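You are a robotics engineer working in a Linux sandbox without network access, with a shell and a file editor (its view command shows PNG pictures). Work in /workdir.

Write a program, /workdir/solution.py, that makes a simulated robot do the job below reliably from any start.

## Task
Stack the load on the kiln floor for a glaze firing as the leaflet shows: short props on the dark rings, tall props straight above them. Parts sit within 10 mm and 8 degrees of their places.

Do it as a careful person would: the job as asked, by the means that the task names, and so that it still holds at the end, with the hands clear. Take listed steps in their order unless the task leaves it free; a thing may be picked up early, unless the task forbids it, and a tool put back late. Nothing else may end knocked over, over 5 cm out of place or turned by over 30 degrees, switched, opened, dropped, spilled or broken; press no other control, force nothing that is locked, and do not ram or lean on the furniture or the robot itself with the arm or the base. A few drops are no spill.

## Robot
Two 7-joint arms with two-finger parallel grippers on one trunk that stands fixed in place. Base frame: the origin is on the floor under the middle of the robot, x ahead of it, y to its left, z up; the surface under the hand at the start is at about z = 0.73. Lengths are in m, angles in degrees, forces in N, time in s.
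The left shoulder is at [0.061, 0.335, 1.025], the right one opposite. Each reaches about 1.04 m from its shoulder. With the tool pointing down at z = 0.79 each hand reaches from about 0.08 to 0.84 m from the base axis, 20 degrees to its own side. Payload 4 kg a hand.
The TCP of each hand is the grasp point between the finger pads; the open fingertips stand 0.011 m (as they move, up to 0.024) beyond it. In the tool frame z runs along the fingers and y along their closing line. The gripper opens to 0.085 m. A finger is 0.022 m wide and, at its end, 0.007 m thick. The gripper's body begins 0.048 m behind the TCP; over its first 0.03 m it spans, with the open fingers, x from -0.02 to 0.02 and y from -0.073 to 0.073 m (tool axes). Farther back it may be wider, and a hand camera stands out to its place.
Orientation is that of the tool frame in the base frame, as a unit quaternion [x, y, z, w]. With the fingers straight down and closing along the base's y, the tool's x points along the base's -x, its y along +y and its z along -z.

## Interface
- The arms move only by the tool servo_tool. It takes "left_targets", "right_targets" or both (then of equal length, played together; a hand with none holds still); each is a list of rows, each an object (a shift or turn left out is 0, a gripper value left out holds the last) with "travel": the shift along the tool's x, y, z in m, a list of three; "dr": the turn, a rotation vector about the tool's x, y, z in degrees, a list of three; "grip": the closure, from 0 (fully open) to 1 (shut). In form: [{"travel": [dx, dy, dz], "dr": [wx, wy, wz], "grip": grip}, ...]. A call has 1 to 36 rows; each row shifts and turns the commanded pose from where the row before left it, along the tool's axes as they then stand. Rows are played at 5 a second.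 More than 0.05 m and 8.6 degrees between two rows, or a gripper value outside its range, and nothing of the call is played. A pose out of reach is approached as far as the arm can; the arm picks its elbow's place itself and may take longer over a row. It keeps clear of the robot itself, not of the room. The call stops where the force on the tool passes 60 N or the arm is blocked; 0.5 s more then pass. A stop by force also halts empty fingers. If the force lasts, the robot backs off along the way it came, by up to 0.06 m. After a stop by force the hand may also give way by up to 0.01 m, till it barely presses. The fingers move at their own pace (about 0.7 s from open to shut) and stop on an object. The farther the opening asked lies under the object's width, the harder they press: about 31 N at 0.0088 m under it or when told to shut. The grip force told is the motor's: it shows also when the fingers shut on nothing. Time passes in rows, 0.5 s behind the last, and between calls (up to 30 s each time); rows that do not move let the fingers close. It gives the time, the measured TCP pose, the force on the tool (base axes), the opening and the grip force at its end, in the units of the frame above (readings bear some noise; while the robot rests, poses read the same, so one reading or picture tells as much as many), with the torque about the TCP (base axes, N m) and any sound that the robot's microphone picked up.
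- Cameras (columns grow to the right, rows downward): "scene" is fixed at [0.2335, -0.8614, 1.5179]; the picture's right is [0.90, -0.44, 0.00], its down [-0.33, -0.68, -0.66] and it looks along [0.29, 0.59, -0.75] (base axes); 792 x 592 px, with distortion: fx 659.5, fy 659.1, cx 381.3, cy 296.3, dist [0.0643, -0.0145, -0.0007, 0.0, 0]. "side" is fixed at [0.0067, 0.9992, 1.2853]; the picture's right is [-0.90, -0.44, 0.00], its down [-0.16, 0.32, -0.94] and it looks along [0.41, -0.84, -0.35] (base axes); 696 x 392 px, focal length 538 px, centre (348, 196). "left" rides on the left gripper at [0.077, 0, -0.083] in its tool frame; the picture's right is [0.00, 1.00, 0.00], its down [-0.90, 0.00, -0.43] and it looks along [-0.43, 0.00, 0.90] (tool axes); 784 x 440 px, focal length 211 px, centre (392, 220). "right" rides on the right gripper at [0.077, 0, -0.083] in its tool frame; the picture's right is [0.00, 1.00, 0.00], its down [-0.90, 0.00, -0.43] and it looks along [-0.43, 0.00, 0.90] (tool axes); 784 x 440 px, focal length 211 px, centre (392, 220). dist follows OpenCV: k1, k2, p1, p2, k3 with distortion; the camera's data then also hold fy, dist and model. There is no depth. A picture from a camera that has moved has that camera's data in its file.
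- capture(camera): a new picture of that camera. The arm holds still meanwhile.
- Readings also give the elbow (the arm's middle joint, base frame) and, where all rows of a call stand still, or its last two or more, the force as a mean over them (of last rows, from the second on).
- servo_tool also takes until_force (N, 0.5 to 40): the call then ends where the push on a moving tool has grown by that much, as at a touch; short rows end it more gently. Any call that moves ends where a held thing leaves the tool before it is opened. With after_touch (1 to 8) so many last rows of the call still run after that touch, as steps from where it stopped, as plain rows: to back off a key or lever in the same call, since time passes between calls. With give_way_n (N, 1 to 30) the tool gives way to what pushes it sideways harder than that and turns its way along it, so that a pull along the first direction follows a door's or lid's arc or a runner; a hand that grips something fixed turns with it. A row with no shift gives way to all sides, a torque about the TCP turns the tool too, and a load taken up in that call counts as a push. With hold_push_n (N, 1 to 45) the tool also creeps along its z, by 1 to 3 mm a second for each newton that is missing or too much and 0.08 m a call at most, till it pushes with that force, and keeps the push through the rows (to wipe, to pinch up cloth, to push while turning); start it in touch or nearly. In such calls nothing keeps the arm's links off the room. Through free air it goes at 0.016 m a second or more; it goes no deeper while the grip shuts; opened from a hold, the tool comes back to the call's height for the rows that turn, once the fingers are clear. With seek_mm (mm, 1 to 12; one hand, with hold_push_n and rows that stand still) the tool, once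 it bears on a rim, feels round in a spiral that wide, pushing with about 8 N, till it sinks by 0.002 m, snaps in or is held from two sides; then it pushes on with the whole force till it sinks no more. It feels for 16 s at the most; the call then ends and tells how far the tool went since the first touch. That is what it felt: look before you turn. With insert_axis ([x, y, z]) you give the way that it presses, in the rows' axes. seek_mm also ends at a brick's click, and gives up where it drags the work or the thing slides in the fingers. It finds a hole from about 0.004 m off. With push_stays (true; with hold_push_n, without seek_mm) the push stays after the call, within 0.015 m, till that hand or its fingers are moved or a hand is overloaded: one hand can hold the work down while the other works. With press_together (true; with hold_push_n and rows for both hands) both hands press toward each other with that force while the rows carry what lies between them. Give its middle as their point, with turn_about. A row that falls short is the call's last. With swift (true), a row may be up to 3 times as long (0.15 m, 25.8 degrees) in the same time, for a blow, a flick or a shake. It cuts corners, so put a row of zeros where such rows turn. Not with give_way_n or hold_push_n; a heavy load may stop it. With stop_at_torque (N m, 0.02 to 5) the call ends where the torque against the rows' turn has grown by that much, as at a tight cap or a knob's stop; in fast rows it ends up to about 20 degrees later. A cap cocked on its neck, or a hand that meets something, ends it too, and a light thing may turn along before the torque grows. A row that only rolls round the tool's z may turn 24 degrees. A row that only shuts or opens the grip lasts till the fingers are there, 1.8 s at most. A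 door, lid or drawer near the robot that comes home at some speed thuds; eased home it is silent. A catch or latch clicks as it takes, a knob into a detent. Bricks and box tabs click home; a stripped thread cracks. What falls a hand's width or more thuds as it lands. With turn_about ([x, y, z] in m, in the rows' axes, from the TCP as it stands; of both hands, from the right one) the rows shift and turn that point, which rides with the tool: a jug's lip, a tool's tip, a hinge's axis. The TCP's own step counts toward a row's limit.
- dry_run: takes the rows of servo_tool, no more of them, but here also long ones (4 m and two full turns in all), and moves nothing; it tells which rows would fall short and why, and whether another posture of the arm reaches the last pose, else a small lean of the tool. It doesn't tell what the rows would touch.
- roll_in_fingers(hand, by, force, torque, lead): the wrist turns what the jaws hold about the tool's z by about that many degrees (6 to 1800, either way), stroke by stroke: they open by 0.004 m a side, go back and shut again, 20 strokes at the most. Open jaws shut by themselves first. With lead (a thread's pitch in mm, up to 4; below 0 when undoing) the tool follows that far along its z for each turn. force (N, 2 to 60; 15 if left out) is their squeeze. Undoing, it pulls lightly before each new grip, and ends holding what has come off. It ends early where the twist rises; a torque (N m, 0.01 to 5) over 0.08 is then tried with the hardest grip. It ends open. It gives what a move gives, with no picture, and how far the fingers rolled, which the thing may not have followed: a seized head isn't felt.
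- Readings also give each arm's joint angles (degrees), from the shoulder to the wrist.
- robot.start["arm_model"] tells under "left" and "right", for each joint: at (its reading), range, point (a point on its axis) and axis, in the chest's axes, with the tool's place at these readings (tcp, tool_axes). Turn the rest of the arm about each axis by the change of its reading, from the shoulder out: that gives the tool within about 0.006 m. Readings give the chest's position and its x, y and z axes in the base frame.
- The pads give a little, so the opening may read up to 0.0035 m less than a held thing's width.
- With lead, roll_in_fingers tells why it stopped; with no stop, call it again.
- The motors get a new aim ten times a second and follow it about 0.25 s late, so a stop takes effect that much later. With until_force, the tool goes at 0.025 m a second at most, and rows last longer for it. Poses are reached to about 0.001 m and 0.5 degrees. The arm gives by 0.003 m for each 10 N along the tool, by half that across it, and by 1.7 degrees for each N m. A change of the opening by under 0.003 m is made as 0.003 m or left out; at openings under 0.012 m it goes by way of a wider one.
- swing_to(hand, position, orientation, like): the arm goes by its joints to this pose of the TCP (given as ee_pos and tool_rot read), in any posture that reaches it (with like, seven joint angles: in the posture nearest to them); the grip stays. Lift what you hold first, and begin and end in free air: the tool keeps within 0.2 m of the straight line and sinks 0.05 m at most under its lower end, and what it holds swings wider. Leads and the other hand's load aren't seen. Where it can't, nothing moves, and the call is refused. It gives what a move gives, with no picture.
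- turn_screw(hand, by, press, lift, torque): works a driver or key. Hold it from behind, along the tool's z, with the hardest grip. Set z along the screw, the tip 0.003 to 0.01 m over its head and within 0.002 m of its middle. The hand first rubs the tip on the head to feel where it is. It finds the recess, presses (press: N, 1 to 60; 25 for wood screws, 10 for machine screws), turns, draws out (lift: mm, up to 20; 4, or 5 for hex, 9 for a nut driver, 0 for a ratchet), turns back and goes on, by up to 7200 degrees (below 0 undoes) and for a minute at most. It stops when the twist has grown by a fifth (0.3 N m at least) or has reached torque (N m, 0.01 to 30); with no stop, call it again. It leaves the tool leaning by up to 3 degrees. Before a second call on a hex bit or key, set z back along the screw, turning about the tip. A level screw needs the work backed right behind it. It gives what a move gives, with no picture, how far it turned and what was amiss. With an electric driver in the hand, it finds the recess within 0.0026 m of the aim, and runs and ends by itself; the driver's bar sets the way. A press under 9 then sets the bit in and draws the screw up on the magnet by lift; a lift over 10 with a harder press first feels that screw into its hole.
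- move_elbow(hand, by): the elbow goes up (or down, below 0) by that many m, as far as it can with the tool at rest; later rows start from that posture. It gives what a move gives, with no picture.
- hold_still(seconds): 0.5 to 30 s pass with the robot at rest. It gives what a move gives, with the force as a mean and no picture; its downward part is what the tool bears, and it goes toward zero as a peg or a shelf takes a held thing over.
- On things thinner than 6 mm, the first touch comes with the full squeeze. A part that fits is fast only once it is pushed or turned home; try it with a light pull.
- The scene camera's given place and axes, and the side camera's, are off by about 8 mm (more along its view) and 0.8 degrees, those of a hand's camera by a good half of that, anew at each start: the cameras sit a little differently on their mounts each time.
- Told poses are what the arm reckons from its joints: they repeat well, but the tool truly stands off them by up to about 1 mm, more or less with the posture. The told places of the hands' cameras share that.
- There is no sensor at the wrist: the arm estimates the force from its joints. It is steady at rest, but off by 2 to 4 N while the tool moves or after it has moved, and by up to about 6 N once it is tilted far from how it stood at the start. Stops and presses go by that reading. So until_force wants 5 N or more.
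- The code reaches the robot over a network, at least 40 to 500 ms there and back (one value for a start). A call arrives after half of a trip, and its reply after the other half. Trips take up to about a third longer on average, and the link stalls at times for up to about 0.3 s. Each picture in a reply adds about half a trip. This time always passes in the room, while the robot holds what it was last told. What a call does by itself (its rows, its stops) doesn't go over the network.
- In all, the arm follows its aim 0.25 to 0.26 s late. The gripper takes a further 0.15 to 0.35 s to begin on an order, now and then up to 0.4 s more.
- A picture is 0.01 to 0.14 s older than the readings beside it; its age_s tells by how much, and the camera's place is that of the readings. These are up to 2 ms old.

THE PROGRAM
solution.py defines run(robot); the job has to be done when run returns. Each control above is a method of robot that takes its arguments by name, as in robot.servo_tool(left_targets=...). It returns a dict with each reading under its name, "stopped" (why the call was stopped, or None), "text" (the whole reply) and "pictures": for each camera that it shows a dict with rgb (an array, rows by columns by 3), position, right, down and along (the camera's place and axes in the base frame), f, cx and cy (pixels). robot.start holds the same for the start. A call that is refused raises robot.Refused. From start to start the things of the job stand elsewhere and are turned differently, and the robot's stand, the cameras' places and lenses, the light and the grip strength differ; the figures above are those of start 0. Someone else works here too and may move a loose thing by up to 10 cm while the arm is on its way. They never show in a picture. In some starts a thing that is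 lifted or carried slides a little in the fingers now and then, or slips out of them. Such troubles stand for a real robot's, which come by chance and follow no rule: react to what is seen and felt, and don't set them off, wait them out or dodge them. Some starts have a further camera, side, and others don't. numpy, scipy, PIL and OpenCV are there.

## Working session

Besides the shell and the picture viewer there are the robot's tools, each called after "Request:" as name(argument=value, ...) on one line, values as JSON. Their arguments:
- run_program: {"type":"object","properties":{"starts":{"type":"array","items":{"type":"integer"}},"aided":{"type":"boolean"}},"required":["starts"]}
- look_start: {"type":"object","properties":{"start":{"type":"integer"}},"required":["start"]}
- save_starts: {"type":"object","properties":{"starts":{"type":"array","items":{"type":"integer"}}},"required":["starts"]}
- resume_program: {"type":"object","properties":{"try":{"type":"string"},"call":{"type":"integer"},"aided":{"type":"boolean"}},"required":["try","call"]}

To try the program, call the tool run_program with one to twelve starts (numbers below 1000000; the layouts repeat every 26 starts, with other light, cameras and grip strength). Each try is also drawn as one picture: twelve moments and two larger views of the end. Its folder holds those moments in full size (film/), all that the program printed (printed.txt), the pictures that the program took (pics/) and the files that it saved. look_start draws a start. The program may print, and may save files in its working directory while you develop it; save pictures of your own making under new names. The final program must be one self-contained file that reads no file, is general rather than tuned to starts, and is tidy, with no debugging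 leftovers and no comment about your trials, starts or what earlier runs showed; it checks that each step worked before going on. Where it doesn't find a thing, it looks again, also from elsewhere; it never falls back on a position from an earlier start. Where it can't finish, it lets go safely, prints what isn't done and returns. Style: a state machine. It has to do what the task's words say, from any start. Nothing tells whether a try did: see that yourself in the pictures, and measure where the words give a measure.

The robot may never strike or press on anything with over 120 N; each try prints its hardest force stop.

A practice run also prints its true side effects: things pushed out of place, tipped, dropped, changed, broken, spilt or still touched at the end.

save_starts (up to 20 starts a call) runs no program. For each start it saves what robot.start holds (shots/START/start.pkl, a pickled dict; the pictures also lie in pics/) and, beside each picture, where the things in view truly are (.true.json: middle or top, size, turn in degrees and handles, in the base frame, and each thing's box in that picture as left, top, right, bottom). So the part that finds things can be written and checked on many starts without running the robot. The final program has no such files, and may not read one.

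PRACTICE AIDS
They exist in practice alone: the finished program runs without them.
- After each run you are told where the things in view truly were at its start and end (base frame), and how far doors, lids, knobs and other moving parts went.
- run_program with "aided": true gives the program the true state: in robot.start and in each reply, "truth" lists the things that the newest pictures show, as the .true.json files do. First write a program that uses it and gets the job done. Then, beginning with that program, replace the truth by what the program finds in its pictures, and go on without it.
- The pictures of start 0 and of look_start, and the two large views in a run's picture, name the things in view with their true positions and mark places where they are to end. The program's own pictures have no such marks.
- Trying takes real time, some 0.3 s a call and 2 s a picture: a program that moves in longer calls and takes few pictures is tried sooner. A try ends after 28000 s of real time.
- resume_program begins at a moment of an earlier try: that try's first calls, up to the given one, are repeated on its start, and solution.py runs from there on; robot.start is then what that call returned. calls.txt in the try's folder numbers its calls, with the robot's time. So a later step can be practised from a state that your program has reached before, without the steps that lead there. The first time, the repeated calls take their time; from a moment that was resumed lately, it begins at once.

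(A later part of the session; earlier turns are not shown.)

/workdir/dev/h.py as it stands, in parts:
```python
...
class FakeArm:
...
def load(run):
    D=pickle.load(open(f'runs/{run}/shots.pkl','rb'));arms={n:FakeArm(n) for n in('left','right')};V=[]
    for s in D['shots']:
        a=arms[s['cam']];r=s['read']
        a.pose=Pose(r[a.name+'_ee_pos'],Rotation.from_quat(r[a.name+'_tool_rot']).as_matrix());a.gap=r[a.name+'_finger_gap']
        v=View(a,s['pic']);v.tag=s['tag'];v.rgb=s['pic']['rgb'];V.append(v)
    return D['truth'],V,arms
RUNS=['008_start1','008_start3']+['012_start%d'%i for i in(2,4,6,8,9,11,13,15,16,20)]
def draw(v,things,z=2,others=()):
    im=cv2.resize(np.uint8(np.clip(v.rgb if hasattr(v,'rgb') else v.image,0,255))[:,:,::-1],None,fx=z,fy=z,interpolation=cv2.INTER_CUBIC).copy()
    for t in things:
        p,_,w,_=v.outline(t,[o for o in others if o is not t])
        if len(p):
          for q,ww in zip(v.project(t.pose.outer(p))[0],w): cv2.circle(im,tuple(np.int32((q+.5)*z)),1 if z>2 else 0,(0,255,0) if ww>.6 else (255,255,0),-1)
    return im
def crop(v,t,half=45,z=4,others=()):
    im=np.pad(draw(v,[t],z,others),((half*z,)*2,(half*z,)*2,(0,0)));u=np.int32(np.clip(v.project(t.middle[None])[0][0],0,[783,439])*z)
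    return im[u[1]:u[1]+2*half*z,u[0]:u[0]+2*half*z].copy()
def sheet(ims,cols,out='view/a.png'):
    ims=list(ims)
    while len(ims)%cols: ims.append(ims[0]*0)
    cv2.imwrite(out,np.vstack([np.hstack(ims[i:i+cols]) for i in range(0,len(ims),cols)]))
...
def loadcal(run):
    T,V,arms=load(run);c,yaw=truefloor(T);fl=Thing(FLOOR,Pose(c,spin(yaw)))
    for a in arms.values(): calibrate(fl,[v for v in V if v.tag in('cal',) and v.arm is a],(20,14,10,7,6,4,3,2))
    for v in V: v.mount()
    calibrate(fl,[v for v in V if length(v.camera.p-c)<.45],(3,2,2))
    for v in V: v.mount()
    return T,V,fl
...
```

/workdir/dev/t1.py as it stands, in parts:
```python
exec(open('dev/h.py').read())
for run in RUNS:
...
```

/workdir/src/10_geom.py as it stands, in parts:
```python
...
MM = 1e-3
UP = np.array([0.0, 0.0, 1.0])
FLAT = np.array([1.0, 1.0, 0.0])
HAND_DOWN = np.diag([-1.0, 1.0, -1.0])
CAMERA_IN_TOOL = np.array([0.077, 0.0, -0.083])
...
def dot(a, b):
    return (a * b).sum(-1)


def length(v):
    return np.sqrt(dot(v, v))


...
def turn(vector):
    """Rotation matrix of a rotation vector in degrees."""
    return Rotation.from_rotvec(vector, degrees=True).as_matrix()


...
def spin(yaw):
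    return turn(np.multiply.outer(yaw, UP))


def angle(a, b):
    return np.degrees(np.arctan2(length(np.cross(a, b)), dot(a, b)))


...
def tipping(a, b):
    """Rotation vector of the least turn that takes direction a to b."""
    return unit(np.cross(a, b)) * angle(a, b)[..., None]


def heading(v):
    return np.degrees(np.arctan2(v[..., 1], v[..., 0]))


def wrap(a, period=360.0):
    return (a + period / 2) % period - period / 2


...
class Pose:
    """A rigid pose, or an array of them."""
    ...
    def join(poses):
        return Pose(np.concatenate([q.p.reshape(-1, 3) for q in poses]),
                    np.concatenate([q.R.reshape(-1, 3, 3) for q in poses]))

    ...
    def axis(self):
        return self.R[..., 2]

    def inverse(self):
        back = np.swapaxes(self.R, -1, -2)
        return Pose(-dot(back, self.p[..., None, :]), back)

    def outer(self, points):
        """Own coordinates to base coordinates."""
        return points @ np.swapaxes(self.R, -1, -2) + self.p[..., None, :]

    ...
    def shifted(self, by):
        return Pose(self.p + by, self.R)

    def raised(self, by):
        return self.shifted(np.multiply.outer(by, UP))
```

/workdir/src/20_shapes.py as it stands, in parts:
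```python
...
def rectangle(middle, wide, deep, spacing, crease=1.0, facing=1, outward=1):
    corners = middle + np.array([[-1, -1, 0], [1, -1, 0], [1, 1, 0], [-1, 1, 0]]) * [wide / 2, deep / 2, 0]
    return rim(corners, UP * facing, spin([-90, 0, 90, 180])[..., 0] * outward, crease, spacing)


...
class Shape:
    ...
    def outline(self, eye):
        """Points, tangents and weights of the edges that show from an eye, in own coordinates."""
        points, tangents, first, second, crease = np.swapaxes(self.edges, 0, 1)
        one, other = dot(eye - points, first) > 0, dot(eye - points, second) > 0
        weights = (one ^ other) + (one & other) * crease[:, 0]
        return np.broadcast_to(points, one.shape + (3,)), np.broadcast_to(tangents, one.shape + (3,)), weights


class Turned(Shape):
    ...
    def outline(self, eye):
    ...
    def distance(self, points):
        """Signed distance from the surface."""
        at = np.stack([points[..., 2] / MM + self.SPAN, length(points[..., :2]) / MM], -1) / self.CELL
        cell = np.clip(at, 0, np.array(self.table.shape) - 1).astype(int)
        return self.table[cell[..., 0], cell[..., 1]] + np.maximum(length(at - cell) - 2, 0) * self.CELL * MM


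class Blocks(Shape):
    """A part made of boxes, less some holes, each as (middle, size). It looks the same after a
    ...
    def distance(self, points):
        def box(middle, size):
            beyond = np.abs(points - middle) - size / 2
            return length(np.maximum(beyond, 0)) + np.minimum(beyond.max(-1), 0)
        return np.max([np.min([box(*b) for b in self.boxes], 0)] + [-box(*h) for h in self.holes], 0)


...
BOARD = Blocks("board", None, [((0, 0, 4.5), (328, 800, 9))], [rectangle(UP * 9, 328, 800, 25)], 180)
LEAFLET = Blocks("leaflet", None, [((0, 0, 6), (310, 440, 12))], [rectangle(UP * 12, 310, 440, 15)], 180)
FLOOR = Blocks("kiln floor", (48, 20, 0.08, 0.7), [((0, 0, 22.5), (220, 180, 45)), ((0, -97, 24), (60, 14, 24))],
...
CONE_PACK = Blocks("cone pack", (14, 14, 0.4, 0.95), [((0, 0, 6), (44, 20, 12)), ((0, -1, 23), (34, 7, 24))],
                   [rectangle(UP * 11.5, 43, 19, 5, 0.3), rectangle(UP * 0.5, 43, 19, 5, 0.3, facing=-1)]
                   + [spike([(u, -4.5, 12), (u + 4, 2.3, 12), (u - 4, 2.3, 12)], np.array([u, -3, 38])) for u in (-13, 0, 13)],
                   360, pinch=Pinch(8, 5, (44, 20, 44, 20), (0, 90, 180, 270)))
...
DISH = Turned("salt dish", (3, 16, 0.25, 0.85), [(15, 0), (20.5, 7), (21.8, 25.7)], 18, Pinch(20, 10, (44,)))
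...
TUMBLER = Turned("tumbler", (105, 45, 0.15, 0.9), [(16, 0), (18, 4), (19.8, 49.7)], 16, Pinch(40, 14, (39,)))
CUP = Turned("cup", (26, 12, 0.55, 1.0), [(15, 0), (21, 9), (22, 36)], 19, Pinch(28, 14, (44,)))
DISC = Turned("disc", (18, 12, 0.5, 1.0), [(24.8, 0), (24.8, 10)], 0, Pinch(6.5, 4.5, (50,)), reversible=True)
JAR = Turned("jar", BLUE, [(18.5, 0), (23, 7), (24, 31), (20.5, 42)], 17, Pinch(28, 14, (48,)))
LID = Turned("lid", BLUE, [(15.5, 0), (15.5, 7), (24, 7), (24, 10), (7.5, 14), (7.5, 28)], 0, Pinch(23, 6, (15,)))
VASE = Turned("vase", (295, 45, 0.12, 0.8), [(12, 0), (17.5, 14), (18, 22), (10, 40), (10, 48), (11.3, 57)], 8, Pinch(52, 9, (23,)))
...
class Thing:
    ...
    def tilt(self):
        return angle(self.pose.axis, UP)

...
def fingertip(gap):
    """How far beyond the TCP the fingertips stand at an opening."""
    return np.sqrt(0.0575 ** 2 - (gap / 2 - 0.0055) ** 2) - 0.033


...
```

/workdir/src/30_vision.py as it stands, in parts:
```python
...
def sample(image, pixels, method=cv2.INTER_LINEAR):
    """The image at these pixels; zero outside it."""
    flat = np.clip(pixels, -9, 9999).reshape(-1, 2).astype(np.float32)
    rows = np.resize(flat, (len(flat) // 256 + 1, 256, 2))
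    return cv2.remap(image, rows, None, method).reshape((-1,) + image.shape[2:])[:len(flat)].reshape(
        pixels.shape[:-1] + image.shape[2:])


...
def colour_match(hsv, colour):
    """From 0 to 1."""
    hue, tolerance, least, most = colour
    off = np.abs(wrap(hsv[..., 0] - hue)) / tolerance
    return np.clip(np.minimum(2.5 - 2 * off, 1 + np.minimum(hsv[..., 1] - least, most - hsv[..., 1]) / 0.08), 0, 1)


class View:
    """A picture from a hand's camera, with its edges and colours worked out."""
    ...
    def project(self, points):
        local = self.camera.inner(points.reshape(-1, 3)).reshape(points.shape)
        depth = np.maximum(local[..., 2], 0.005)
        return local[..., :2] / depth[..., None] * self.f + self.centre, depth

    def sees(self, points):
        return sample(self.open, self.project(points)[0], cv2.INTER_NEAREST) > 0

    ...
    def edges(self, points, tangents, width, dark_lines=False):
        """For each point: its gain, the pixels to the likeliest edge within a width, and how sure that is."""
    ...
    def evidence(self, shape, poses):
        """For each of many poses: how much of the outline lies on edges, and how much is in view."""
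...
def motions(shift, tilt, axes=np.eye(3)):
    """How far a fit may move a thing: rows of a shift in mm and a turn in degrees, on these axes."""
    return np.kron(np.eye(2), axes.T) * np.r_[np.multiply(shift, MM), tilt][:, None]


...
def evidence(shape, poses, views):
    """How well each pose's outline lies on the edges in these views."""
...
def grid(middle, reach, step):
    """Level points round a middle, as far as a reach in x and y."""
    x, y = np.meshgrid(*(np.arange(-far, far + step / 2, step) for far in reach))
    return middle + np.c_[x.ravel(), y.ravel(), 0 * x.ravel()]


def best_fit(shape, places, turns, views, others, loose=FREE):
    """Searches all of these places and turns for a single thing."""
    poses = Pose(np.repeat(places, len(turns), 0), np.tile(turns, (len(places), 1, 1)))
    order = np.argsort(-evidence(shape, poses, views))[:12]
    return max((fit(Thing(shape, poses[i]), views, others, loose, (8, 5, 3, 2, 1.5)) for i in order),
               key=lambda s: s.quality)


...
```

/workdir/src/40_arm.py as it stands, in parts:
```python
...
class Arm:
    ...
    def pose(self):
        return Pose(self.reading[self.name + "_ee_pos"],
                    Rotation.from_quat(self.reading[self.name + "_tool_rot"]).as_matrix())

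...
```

View /workdir/view/a.png

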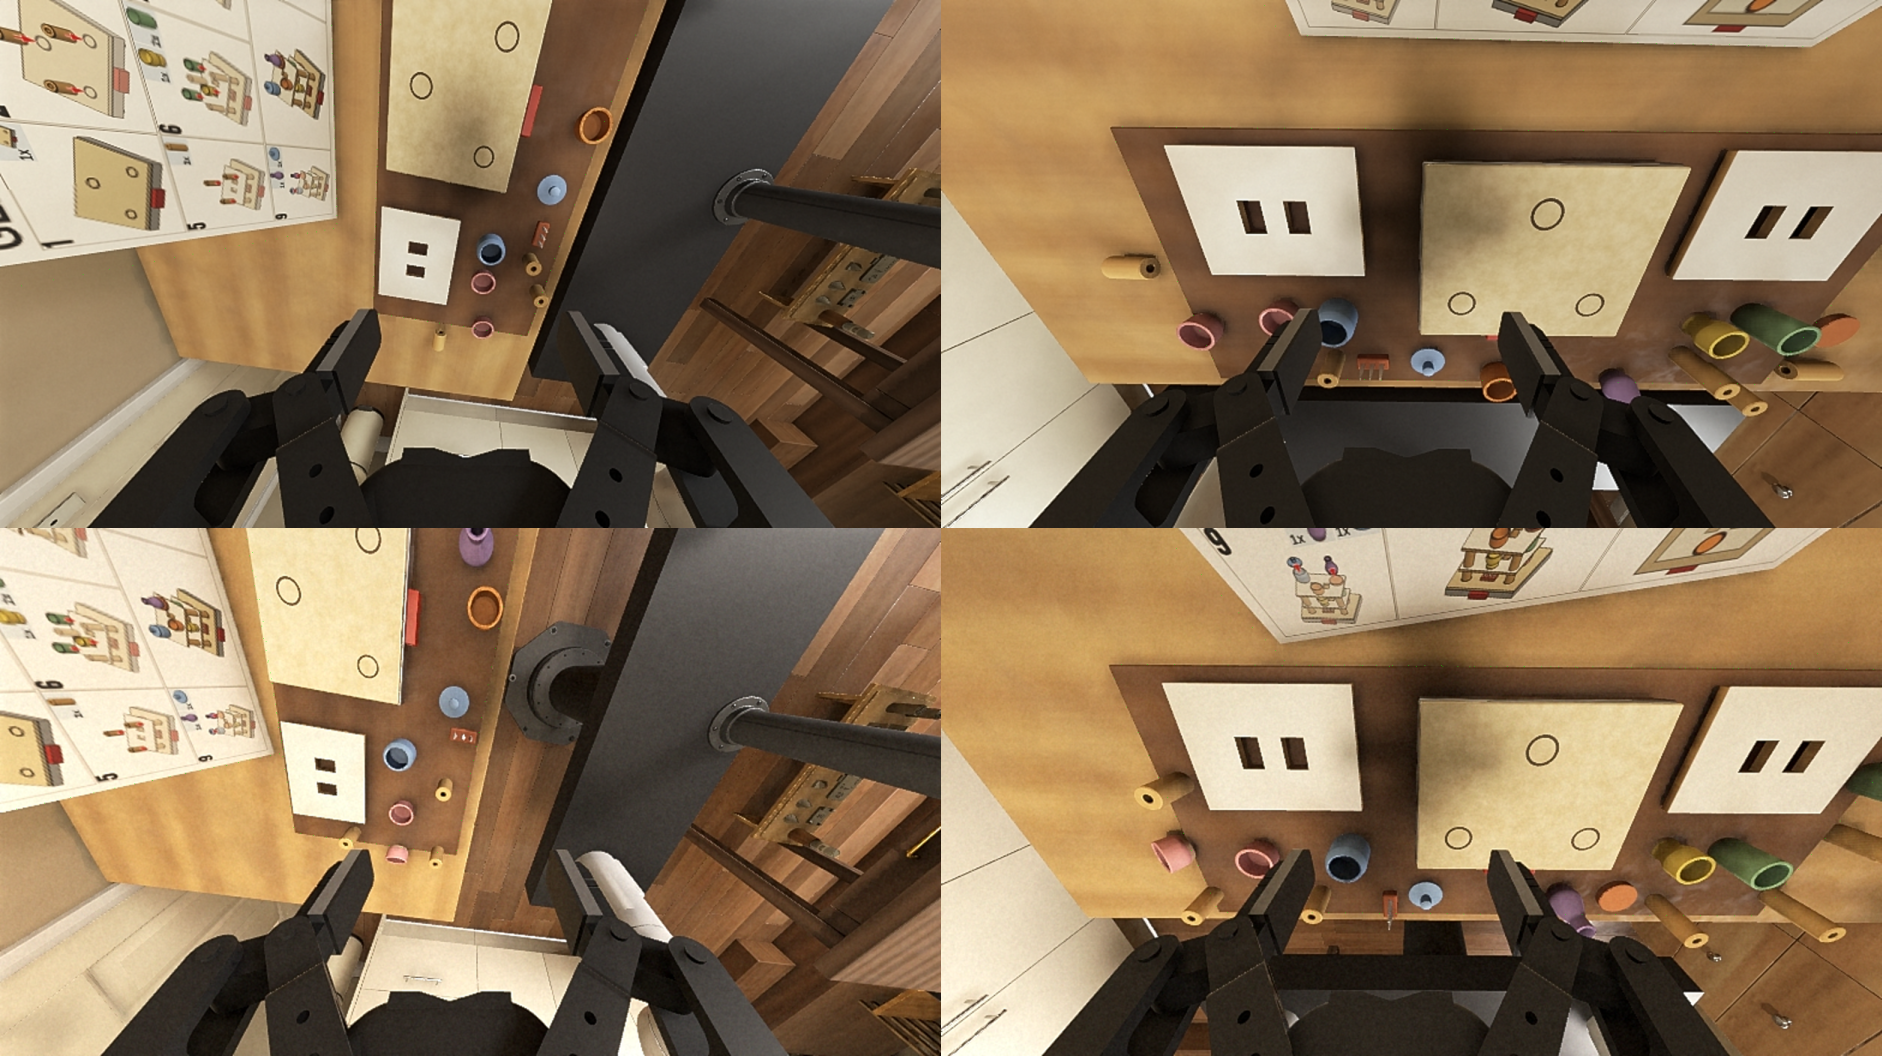

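```bash
cd /workdir; cat > dev/t2.py <<'E'
exec(open('dev/h.py').read())
ims=[]
W,H=float(sys.argv[1]),float(sys.argv[2])
LEAFLET = Blocks("leaflet", (40,180,0,.4), [((0, 0, 6), (H, W, 12))], [rectangle(UP * 12, H, W, 15)], 180)
for run in RUNS:
    T,V,fl=loadcal(run);S=[v for v in V if v.tag in('sur','first','cal')]
    B=np.mean([t['centre'] for t in T if 'batt' in t['name']],0)
    pl=grid(np.r_[B[0]+.22,B[1],.73+H*MM/2*.866],(.07,.12),.008)
    l=best_fit(LEAFLET,pl,spin(np.arange(-27,28,3.))@turn([0,-60,0]),[v for v in S if v.tag=='first' or v.tag=='sur' and v.camera.p[0]>B[0]],[],motions((15,15,15),(5,5,5)));l=fit(l.thing,S,[]);t2=l.thing;r2=[]
    for side in range(4):
        e=LEAFLET.edges[np.abs(LEAFLET.edges[:,3]-spin([-90,0,90,180])[side,:,0]).sum(1)<.01];o=[]
        for v in S:
            p=t2.pose.outer(e[:,0]);g,off,sure=v.edges(p,e[:,1]@t2.pose.R.T,8);ok=v.sees(p)&(sure>.7)
            o+=list((off/dot(g,e[:,3]@t2.pose.R.T))[ok])
        r2.append(round(np.median(o)*1000,1) if o else None)
    print(run,round(l.edges,2),round(l.colour,2),((t2.pose.p-B*FLAT)*1000).round(),heading(t2.pose.R[:,0]).round(),t2.tilt.round(),*r2)
    if run in RUNS[1:3]: ims+=[draw(V[0],[t2],3),draw(S[3],[t2],3)]
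sheet([cv2.resize(i,None,fx=.4,fy=.4,interpolation=cv2.INTER_AREA) for i in ims],2)
E
python3 dev/t2.py 420 297
```

```text
008_start1 0.8 0.92 [219. -94. 858.] -7.0 61.0 0.5 3.1 0.1 0.1
008_start3 0.76 0.93 [227.  -1. 858.] -1.0 61.0 0.1 1.2 -0.2 0.1
012_start2 0.8 0.93 [208.  39. 859.] 8.0 61.0 0.8 1.6 -0.0 0.1
012_start4 0.82 0.97 [ 204. -109.  858.] -1.0 61.0 -0.2 2.7 0.0 0.0
012_start6 0.84 0.96 [242.   4. 859.] -2.0 60.0 0.0 3.9 -0.2 -0.0
012_start8 0.83 0.9 [198. 103. 860.] 1.0 60.0 0.0 1.8 0.3 0.1
012_start9 0.83 0.91 [218.  15. 858.] -2.0 60.0 0.5 3.6 1.2 0.0
012_start11 0.76 0.93 [226.  81. 859.] 5.0 60.0 -0.6 2.5 -0.3 0.2
012_start13 0.83 0.88 [185.  36. 858.] -0.0 60.0 0.3 2.5 0.2 0.2
012_start15 0.82 0.92 [210. -62. 858.] -7.0 60.0 -0.5 3.7 -0.3 0.0
012_start16 0.8 0.89 [208.  35. 859.] 1.0 61.0 0.0 0.8 -0.5 0.1
012_start20 0.87 0.94 [239. -31. 858.] -1.0 60.0 0.4 4.7 0.1 -0.0
```

```bash
cd /workdir; sed -i 's/\[((0, 0, 6), (310, 440, 12))\], \[rectangle(UP \* 12, 310, 440, 15)/[((0, 0, 6), (300, 420, 12))], [rectangle(UP * 12, 300, 420, 15)/' src/20_shapes.py; cat > dev/t3.py <<'E'
exec(open('dev/h.py').read())
S=pickle.load(open('runs/011_start3/shots.pkl','rb'))
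mounts=pickle.load(open('dev/cal_008_start3.pkl','rb'))[2]
K=dict(dish=(DISH,.012),jar0=(JAR,.018),lid=(LID,.0125),cone=(CONE_PACK,.003),cup=(CUP,.016),vase=(VASE,.036),tumbler=(TUMBLER,.029),disc=(DISC,.0025))
ims=[];OBS={}
for s in S:
    n,tag=s['tag'].split()
    if n not in K or tag in('over','own'): continue
    a=FakeArm(s['cam']);a.mount=mounts[a.name];hold=Pose(s['hp'],s['hR'])
    p=s['pic'];Rc=np.transpose([p['right'],p['down'],p['along']])
    Rt=Rc@np.array([[0,1,0],[-.9026,0,-.4305],[-.4305,0,.9026]]);a.pose=Pose(np.array(p['position'])-Rt@CAMERA_IN_TOOL,Rt);a.gap=s['gap'] if s['cam']==s['holder'] else .085
    v=View(a,p);v.rgb=np.uint8(255*(p['rgb']/255)**.75)
    sh,tz=K[n];R=HAND_DOWN@spin(180.0*(n=='cone'))
    if n=='vase': R=turn([0,20,0])@R
    t=Thing(sh,hold@Pose([0,0,0],R).shifted(-R[:,2]*(fingertip(s['gap'])+tz)))
    f=max((fit(Thing(sh,t.pose@Pose([0,0,0],spin(y))),[v],[],motions((6,6,6),(4,4,4)),(12,8,5,3,2,1.5)) for y in(0.,180.)),key=lambda f:f.edges)
    print(s['tag'],round(f.edges,2),round(f.colour,2),((hold.inverse()@f.thing.pose).p*1000).round(1),end=' | ')
    im=crop(v,f.thing,80,3);ims.append(cv2.resize(im,(300,300),interpolation=cv2.INTER_AREA) if tag!='held' else crop(v,f.thing,50,3))
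    OBS.setdefault(n,[]).append((v,f.thing.pose))
if __name__=='__main__': sheet(ims,8)
E
python3 dev/t3.py
```

```text
dish held 0.75 1.0 [-1.6  0.8 33.8] | dish 0 0.65 0.92 [-8.  -0.5 31.8] | dish -40 0.76 0.77 [-4.4 -0.8 35. ] | dish 25 0.73 1.0 [-4.3 -0.9 32.2] | jar0 held 0.74 1.0 [-0.4  1.5 38.8] | jar0 0 0.78 1.0 [-4.8 -0.7 39.2] | jar0 -40 0.75 0.86 [-4.3 -0.7 41.3] | jar0 25 0.68 0.98 [-4.2 -0.8 38.8] | lid held 0.72 1.0 [-8.8  2.  44. ] | lid 0 0.55 0.88 [-3.4 -0.9 38.1] | lid -40 0.54 1.0 [-3.  -0.2 36.9] | lid 25 0.59 0.94 [-1.6 -1.1 41.4] | cone held 0.66 0.7 [-4.6  1.7 33.3] | cone 0 0.7 0.54 [ 2.3 -1.3 26.8] | cone -40 0.76 1.0 [-0.1 -0.9 26.5] | cone 25 0.61 0.79 [ 0.9 -1.2 27.1] | cup held 0.77 0.97 [-8.9  1.2 43.6] | cup 0 0.67 1.0 [-6.3 -0.8 38. ] | cup -40 0.68 0.93 [-6.5 -0.8 38.7] | cup 25 0.63 1.0 [-4.7 -0.9 40.5] | vase held 0.51 0.63 [25.   0.8 51.4] | vase 0 0.55 0.8 [ 7.2  1.9 58.8] | vase -40 0.65 1.0 [15.3  2.3 63.1] | vase 25 0.55 0.88 [ 9.2  1.9 56.1] | tumbler held 0.64 0.98 [-2.9 -0.4 50.4] | tumbler 0 0.66 1.0 [-1.6  2.1 50.9] | tumbler -40 0.86 0.68 [-1.1  1.9 51.9] | tumbler 25 0.56 1.0 [-4.2  1.4 48.4] | disc held 0.62 1.0 [-0.4 -2.  27.4] | disc 0 0.8 1.0 [ 4.8  2.  27.5] | disc -40 0.56 0.99 [-1.7 -0.4 28.9] | disc 25 0.57 1.0 [ 4.7  1.5 27.3] | 
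```

View /workdir/view/a.png

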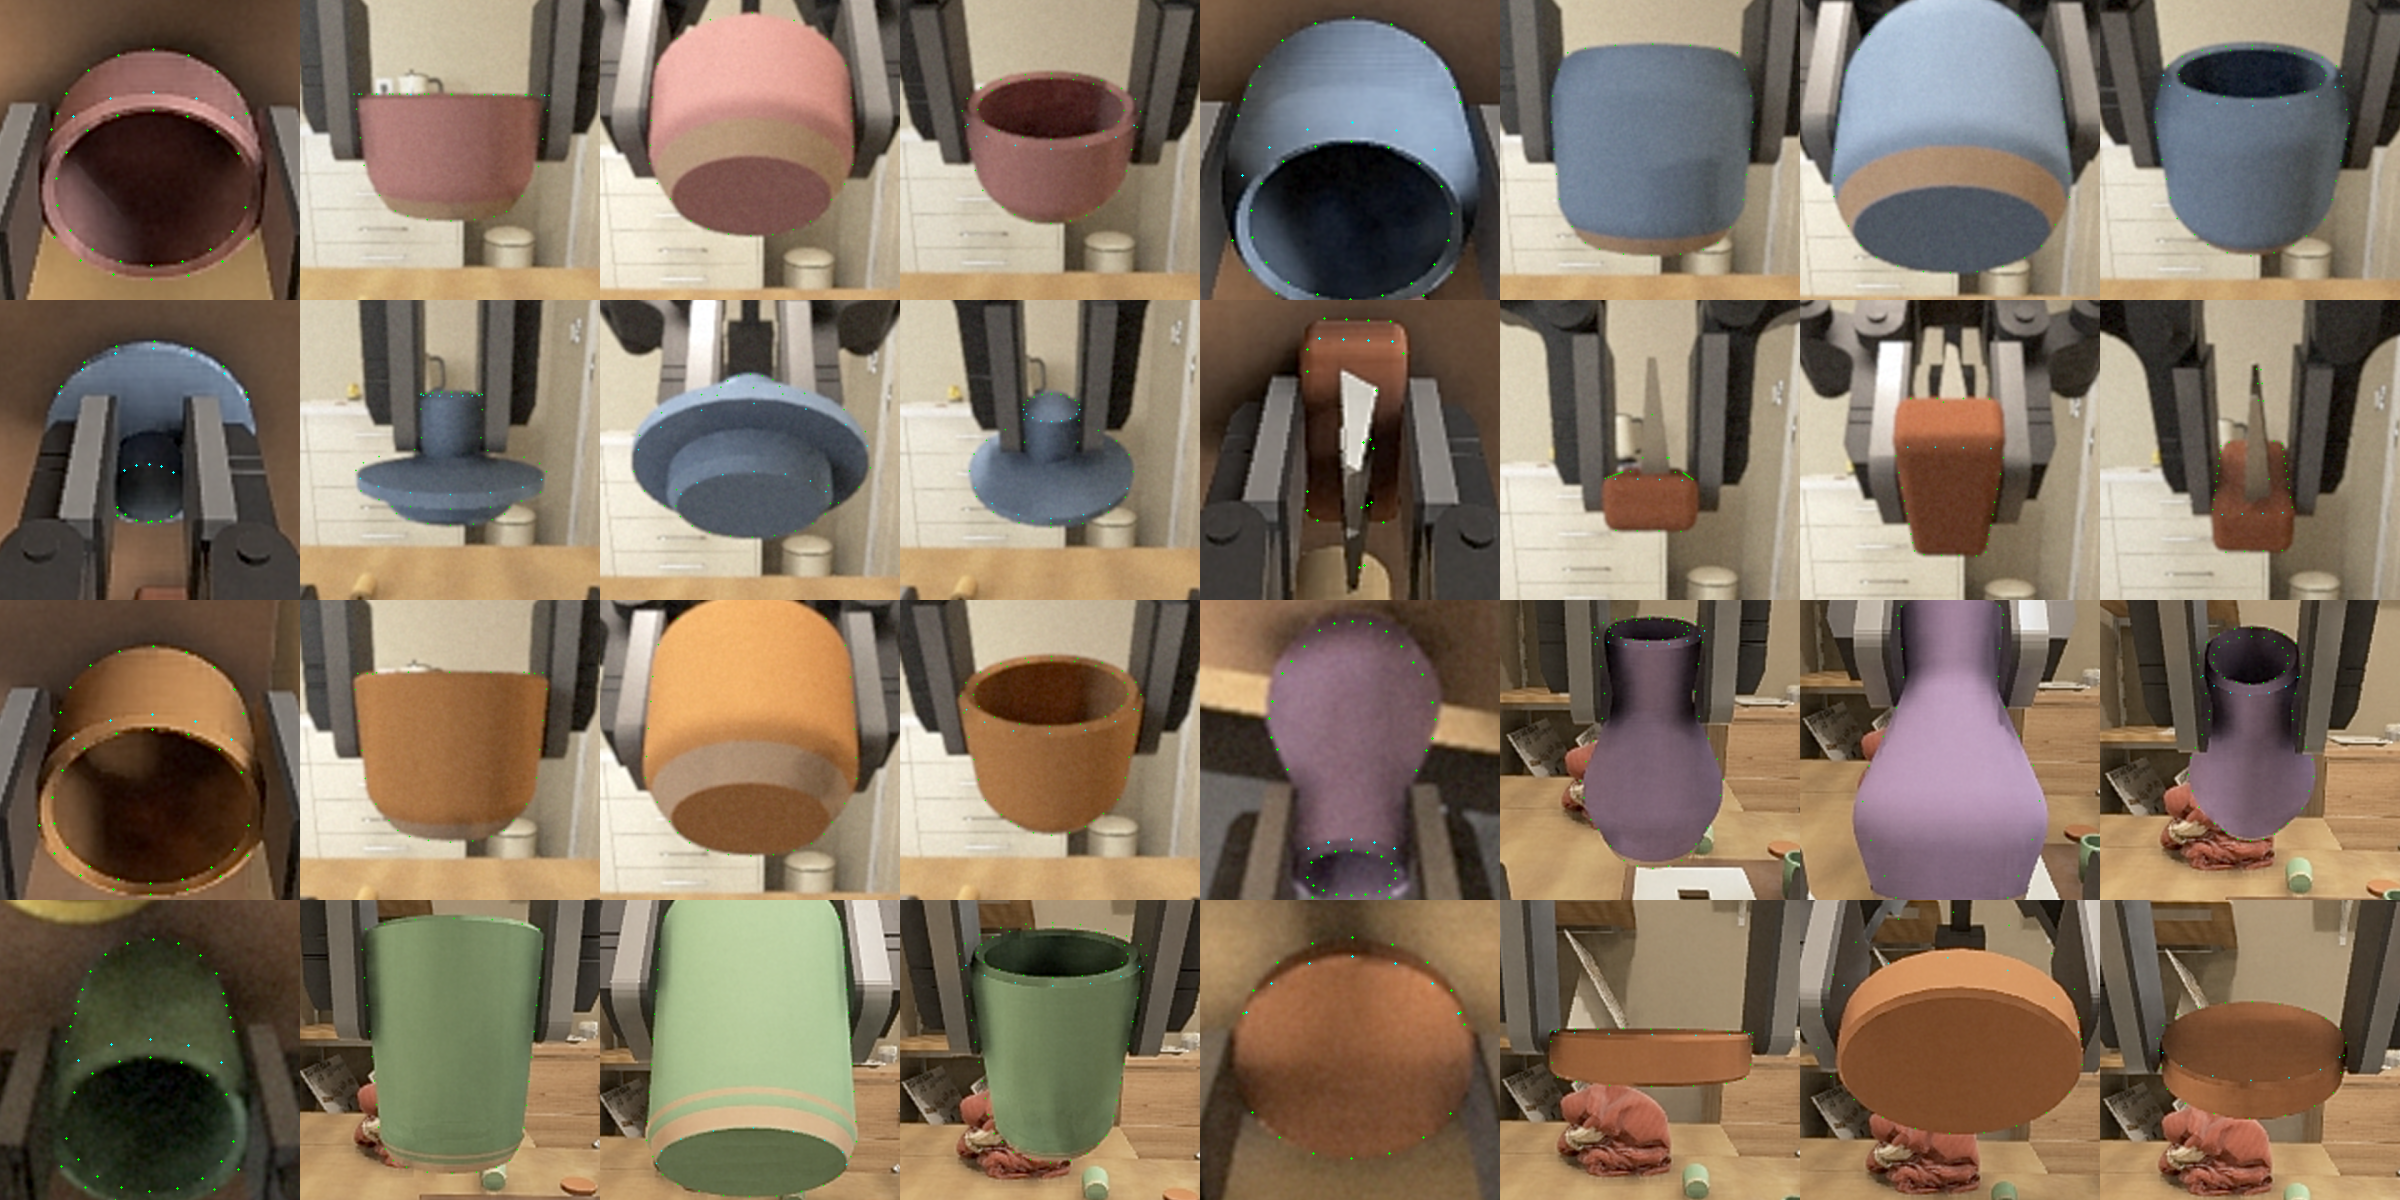

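```bash
cd /workdir; cat > src/35_scene.py <<'E'


# ---------------------------------------------------------------------------------------------
# The things on the table
# ---------------------------------------------------------------------------------------------

CLOTH_COLOUR = (2, 14, 0.5, 1.0)


def attitudes(shape):
    """Ways in which a part may have come to rest."""
    around = spin(np.arange(0.0, 360, 15))
    if shape is BATT:
        return spin(np.arange(0.0, 180, 5))
    if shape.period:
        return np.concatenate([around @ turn([roll, 0, 0]) for roll in (0, 90, -90)])
    if shape.reversible:
        return np.concatenate([around[:1], around[:12] @ turn([0, 90, 0])])
    return np.concatenate([around[::every] @ turn([0, tilt, 0])
                           for tilt, every in ((0, 24), (28, 2), (90, 1), (145, 2), (180, 24))])


def nearest_views(point, views, count):
    around = point + 0.015 * spin(np.arange(0, 360, 90))[..., 0]
    return sorted((view for view in views if view.sees(around).sum() > 2),
                  key=lambda view: length(view.camera.p - point))[:count]


def overlap(a, b):
    """How deep two things lie in each other."""
    if length(a.middle - b.middle) > a.shape.radius + b.shape.radius:
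        return 0.0
    return -min(q.distance(p.pose.outer(np.vstack([p.shape.hull, p.shape.middle]))).min() for p, q in ((a, b), (b, a)))


class Scene:
    """Where everything was last seen."""

    def __init__(self, floor):
        self.floor, self.table = floor, Thing(TABLE, Pose(floor.pose.p - UP * BOARD.height))
        self.board, self.fixed, self.parts = None, [self.table, floor], []
        self.clutter = np.zeros((0, 3))

    def things(self, *without):
        return [thing for thing in self.fixed + self.parts if thing not in without]

    def ground(self, points, without=()):
        """The height of the highest level top over or under each point."""
        heights = np.full(points.shape[:-1], self.table.pose.p[2])
        low, high = points.reshape(-1, 3).min(0), points.reshape(-1, 3).max(0)
        for thing in self.things(self.table, *without):
            beside = length(np.maximum(low - thing.middle, thing.middle - high).clip(0) * FLAT)
            if thing.tilt < 10 and beside < thing.shape.radius:
                top = thing.top
                over = thing.distance(points * FLAT + UP * (top - 0.002)) < 0
                heights[over] = np.maximum(heights[over], top)
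        return heights

    def fall(self, shape, poses, without=()):
        """How far the part would sink from each of these poses."""
        hull = poses.outer(shape.hull)
        drawn_in = hull + 0.15 * (poses.outer(shape.middle[None]) - hull)
        return (hull[..., 2] - self.ground(drawn_in, without)).min(-1)

    def find_fixtures(self, views):
        """Finds the board, the leaflet and heaps of cloth. Returns whether the first two were found."""
        middle = self.table.pose.p
        places = grid(middle, (0.1, 0.08), 0.007)
        board = best_fit(BOARD, places, spin(np.arange(-3.0, 4, 1.5)), views, [self.floor], SLIDING)
        places = grid(middle + [0.25, 0, 0.13], (0.09, 0.17), 0.009)
        leaflet = best_fit(LEAFLET, places, spin(np.arange(-15.0, 16, 3)) @ turn([0, -60, 0]), views, [])
        if min(board.quality, leaflet.quality) < 0.45:
            return False
        self.board = board.thing
        self.fixed += [board.thing, leaflet.thing]
        cells = np.concatenate([grid(middle + UP * z, (0.45, 0.8), 0.012) for z in np.arange(0.012, 0.15, 0.012)])
        cells = cells[self.board.distance(cells * FLAT + middle * UP) > 0.02]
        seen = np.array([view.sees(cells) for view in views])
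        red = [colour_match(sample(view.hsv, view.project(cells)[0], cv2.INTER_NEAREST), CLOTH_COLOUR) for view in views]
        self.clutter = cells[(seen.sum(0) > 2) & ((seen * red).sum(0) > 0.7 * seen.sum(0))]
        return True

    def likely_places(self, shape, views, places):
        """Those of the places where the pictures have the shape's colour and edges in several directions."""
        places = places * FLAT + np.multiply.outer(self.ground(places) + min(shape.height / 2, 0.013), UP)
        votes, weights = np.zeros((2, len(places)))
        for view in views:
            pixels, depth = view.project(places)
            weight = sample(view.open, pixels, cv2.INTER_NEAREST) / length(places - view.camera.p) ** 4
            size = (int(view.f * shape.radius / max(view.camera.p[2] - places[0, 2], 0.1)) * 2 + 9,) * 2
            busy = cv2.blur(length(view.field), size) - length(cv2.blur(view.field, size))
            colour = cv2.blur(colour_match(view.hsv, shape.colour), (size[0] // 3,) * 2)
            votes += weight * sample(colour * np.clip(busy / 0.09 - 0.3, 0, 1), pixels)
            weights += weight
        return places[votes > 0.4 * weights + 1e-9]

    def sightings(self, shape, views, places, count):
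        """The best few fits of a shape at these places."""
        places, turns = self.likely_places(shape, views, places), attitudes(shape)
        tiles, poses, scores = np.floor(places[:, :2] / 0.06), [], []
        for tile in np.unique(tiles, axis=0):
            here = places[(tiles == tile).all(1)]
            near = nearest_views(here.mean(0), views, 4)
            if near:
                tried = Pose((here[:, None] - turns @ shape.middle).reshape(-1, 3), np.tile(turns, (len(here), 1, 1)))
                poses.append(tried.raised(-self.fall(shape, tried)))
                scores.append(evidence(shape, poses[-1], near))
        if not poses:
            return []
        poses, scores, found = Pose.join(poses), np.concatenate(scores), []
        middles = poses.outer(shape.middle[None])[:, 0]
        while len(found) < count and scores.max() > 0.12:
            best = np.argmax(scores)
            apart = length(middles - middles[best])
            alike = np.einsum("nij,ij->n", poses.R, poses.R[best]) > 2.8 if shape.period else angle(poses.axis, poses.axis[best]) < 22
            scores[alike & (apart < 0.014)] = 0
            scores[apart < 0.03] *= 0.8
            sighting = fit(Thing(shape, poses[best]), nearest_views(middles[best], views, 5), self.things())
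            sighting.edges *= np.clip(1.4 - abs(self.fall(shape, sighting.thing.pose) - 0.008 * (shape is BATT)) / 0.008, 0.3, 1)
            found.append(sighting)
        return found

    def find(self, shapes, views, places, least=0.42):
        """Searches for these parts and adds those it finds. Returns the rest."""
        shapes = list(shapes)
        for group in ([BATT], set(shapes) - {BATT}):
            found = [sighting for shape in group if shape in shapes
                     for sighting in self.sightings(shape, views, places, 4 + 4 * shapes.count(shape))]
            for sighting in sorted(found, key=lambda s: -s.quality):
                thing = sighting.thing
                if (thing.shape in shapes and sighting.quality > least and sighting.shown > 1.2
                        and all(overlap(thing, other) < 0.007 for other in self.things())):
                    shapes.remove(thing.shape)
                    self.parts.append(thing)
                    self.settle(thing, views)
                    thing.sighting = sighting
        near = [thing.distance(self.clutter) < 0.02 for thing in self.parts]
        self.clutter = self.clutter[~np.any(near, 0)] if near else self.clutter
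        return shapes

    def settle(self, thing, views):
        """Sets a part that looks upright quite level on what is under it, and fits it again."""
        if thing.shape.reversible and thing.tilt > 120:
            thing.pose = thing.pose @ Pose(2 * thing.shape.middle, turn([180, 0, 0]))
        if thing.tilt > 9:
            return
        R = turn(tipping(thing.pose.axis, UP)) @ thing.pose.R
        thing.pose = Pose(thing.middle - R @ thing.shape.middle, R)
        fall = self.fall(thing.shape, thing.pose, [thing] + [t for t in self.parts if t.middle[2] > thing.top])
        if abs(fall) < 0.004:
            thing.pose = thing.pose.raised(-fall)
        thing.pose = fit(thing, nearest_views(thing.middle, views, 4), self.things(thing), SLIDING, (3, 2, 1.5)).thing.pose
E
cat >> dev/h.py <<'E'
ALL=[SHORT_PROP]*3+[TALL_PROP]*3+[BATT,DISH,TUMBLER]*2+[CONE_PACK,EGG_CUP,CUP,DISC,JAR,LID,VASE]
NAME={'short kiln prop':SHORT_PROP,'tall kiln prop':TALL_PROP,'vented kiln batt':BATT,'salt dish':DISH,'small tumbler':TUMBLER,'cone pack':CONE_PACK,'egg cup':EGG_CUP,'little jar':JAR}
def dump(sc,run): pickle.dump(dict(fixed=[(t.shape.name,t.pose.p,t.pose.R) for t in sc.fixed],parts=[(t.shape.name,t.pose.p,t.pose.R) for t in sc.parts],clutter=sc.clutter),open(f'dev/sc_{run}.pkl','wb'))
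def undump(run):
    D=pickle.load(open(f'dev/sc_{run}.pkl','rb'));S={s.name:s for s in ALL+[TABLE,BOARD,FLOOR,LEAFLET]}
    F=[Thing(S[n],Pose(p,R)) for n,p,R in D['fixed']];sc=Scene(F[1]);sc.fixed=F;sc.table=F[0];sc.board=F[2];sc.parts=[Thing(S[n],Pose(p,R)) for n,p,R in D['parts']];sc.clutter=D['clutter'];return sc
E
cat > dev/t4.py <<'E'
exec(open('dev/h.py').read())
def job(run):
    T,V,fl=loadcal(run);S=[v for v in V if v.tag in('sur','first','cal')];t0=time.time()
    sc=Scene(fl);ok=sc.find_fixtures([v for v in S if v.tag!='cal']);t1=time.time()
    rest=sc.find(ALL,S,grid(sc.board.pose.p+[.04,0,0],(.26,.62),.003));t2=time.time()
    out=f'{run} {ok} clutter {len(sc.clutter)} t {t1-t0:.0f} {t2-t1:.0f} missing {[s.name for s in rest]} minq '+' '.join(f'{t.shape.name}:{t.sighting.edges:.2f}/{t.sighting.colour:.2f}' for t in sorted(sc.parts,key=lambda t:t.sighting.quality)[:3])
    for t in T:
        if t['name'] in NAME:
            c=[p for p in sc.parts if p.shape is NAME[t['name']]]
            if not c: continue
            p=min(c,key=lambda p:length(p.middle-t['centre']));e=(p.middle-t['centre'])*1000
            de=wrap(heading(p.pose.R[:,0])-t['yaw'],p.shape.period) if p.shape.period else 0
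            if length(e)>2.5 or abs(wrap(p.tilt-t['tilt'],180))>4 or abs(de)>3: out+=f"\n    {t['name']} {t['centre']} err {e.round(1)} tilt {p.tilt:.0f}/{t['tilt']} yaw {de:.0f} q {p.sighting.edges:.2f}/{p.sighting.colour:.2f}"
    dump(sc,run);return out
if __name__=='__main__':
    cv2.setNumThreads(1)
    import multiprocessing as mp
    with mp.get_context('fork').Pool(2) as P:
        for o in P.imap(job,[r for r in RUNS if len(sys.argv)<2 or r.split('start')[1] in sys.argv[1:]]): print(o,flush=True)
E
OMP_NUM_THREADS=1 timeout 560 python3 dev/t4.py 1 3 2 4
```

```text
008_start1 True clutter 768 t 4 307 missing [] minq vase:0.52/0.90 lid:0.70/1.00 cone pack:0.71/0.84
008_start3 True clutter 570 t 4 277 missing [] minq vase:0.52/0.77 lid:0.58/1.00 tall prop:0.61/1.00
    short kiln prop [0.391, 0.391, 0.743] err [-2.3 -1.   1. ] tilt 92/90 yaw 0 q 0.72/1.00
    cone pack [0.25, 0.12, 0.756] err [ 389.1 -753.8  -14. ] tilt 92/0 yaw -136 q 0.65/0.78
```

```bash
cd /workdir; pkill -f t4.py; cat > dev/t5.py <<'E'
exec(open('dev/h.py').read())
C={}
for run in RUNS:
    T,V,fl=loadcal(run);S=[v for v in V if v.tag in('sur',)]
    th=[]
    for t in T:
        if t['name'] in NAME and t['tilt']<3: sh=NAME[t['name']];th.append(Thing(sh,Pose(np.array(t['centre'])-sh.middle,spin(float(t['yaw'])))))
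    if os.path.exists(f'dev/sc_{run}.pkl'): th+=[p for p in undump(run).parts if p.shape in(CUP,DISC,LID,VASE)]
    for t in th+[fl]:
        for v in nearest_views(t.middle,V,5):
            p=v.outline(t,[])[0]
            if len(p)>10:
                h=sample(v.hsv,v.project(t.pose.outer(.8*p+.2*t.shape.middle))[0],cv2.INTER_NEAREST);h[:,0]=wrap(h[:,0]-90)+90 if t.shape not in(VASE,) else h[:,0]
                C.setdefault(t.shape.name,[]).append(np.median(h,0))
    B=np.mean([t['centre'] for t in T if 'batt' in t['name']],0)
    for v in S:
        for n,p in(('board',grid(B*FLAT+[-.084,0,.739],(.15,.39),.02)),('table',np.vstack([grid(B*FLAT+[-.084,y,.73],(.15,.03),.02) for y in(.45,-.45)]))):
            p=p[v.sees(p)&(length(p-v.camera.p)<.4)]
            if n=='board': p=p[np.min([t.distance(p) for t in th+[fl]],0)>.025]
            if len(p)>5: C.setdefault(n,[]).append(np.median(sample(v.hsv,v.project(p)[0],cv2.INTER_NEAREST),0))
for n,c in C.items():
    q=np.percentile(c,[1,10,50,90,99],axis=0);print(f'{n:11s}',len(c),'H',q[:,0].round(),'S',q[:,1].round(2),'V',q[:,2].round())
E
python3 dev/t5.py
```

```text
short prop  160 H [30. 31. 33. 36. 37.] S [0.51 0.53 0.58 0.64 0.68] V [ 96. 109. 157. 185. 213.]
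batt        120 H [30. 33. 37. 46. 59.] S [0.02 0.09 0.17 0.26 0.3 ] V [132. 163. 219. 247. 255.]
tall prop   155 H [29. 30. 32. 35. 39.] S [0.5  0.54 0.6  0.65 0.68] V [ 86. 107. 142. 170. 240.]
salt dish   90 H [ 7.  8.  9. 10. 12.] S [0.41 0.44 0.49 0.57 0.6 ] V [ 59.  71. 116. 149. 171.]
tumbler     100 H [ 71.  76.  85.  95. 102.] S [0.3  0.32 0.37 0.41 0.44] V [ 34.  55.  72. 104. 127.]
cone pack   60 H [17. 17. 18. 19. 19.] S [0.61 0.64 0.68 0.73 0.75] V [ 67.  84. 119. 170. 182.]
egg cup     60 H [38. 39. 41. 44. 45.] S [0.63 0.66 0.72 0.75 0.79] V [ 66.  80. 107. 148. 159.]
jar         60 H [211. 214. 216. 218. 219.] S [0.13 0.15 0.21 0.25 0.28] V [ 45.  56.  81. 111. 141.]
disc        10 H [22. 23. 24. 24. 24.] S [0.61 0.62 0.64 0.64 0.66] V [139. 185. 201. 226. 227.]
cup         10 H [24. 24. 25. 25. 26.] S [0.7  0.72 0.76 0.78 0.82] V [ 70.  82. 102. 115. 138.]
lid         10 H [212. 212. 213. 214. 215.] S [0.16 0.17 0.2  0.23 0.24] V [ 90. 109. 161. 186. 199.]
vase        10 H [299. 313. 326. 341. 344.] S [0.26 0.26 0.27 0.32 0.34] V [ 75.  76.  89. 106. 112.]
kiln floor  60 H [35. 36. 41. 45. 53.] S [0.18 0.25 0.32 0.39 0.43] V [141. 170. 217. 242. 254.]
board       144 H [23. 24. 25. 26. 27.] S [0.47 0.51 0.54 0.56 0.58] V [ 87.  95. 114. 142. 157.]
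table       104 H [29. 31. 32. 34. 36.] S [0.48 0.52 0.55 0.58 0.6 ] V [ 87. 110. 165. 207. 232.]
```

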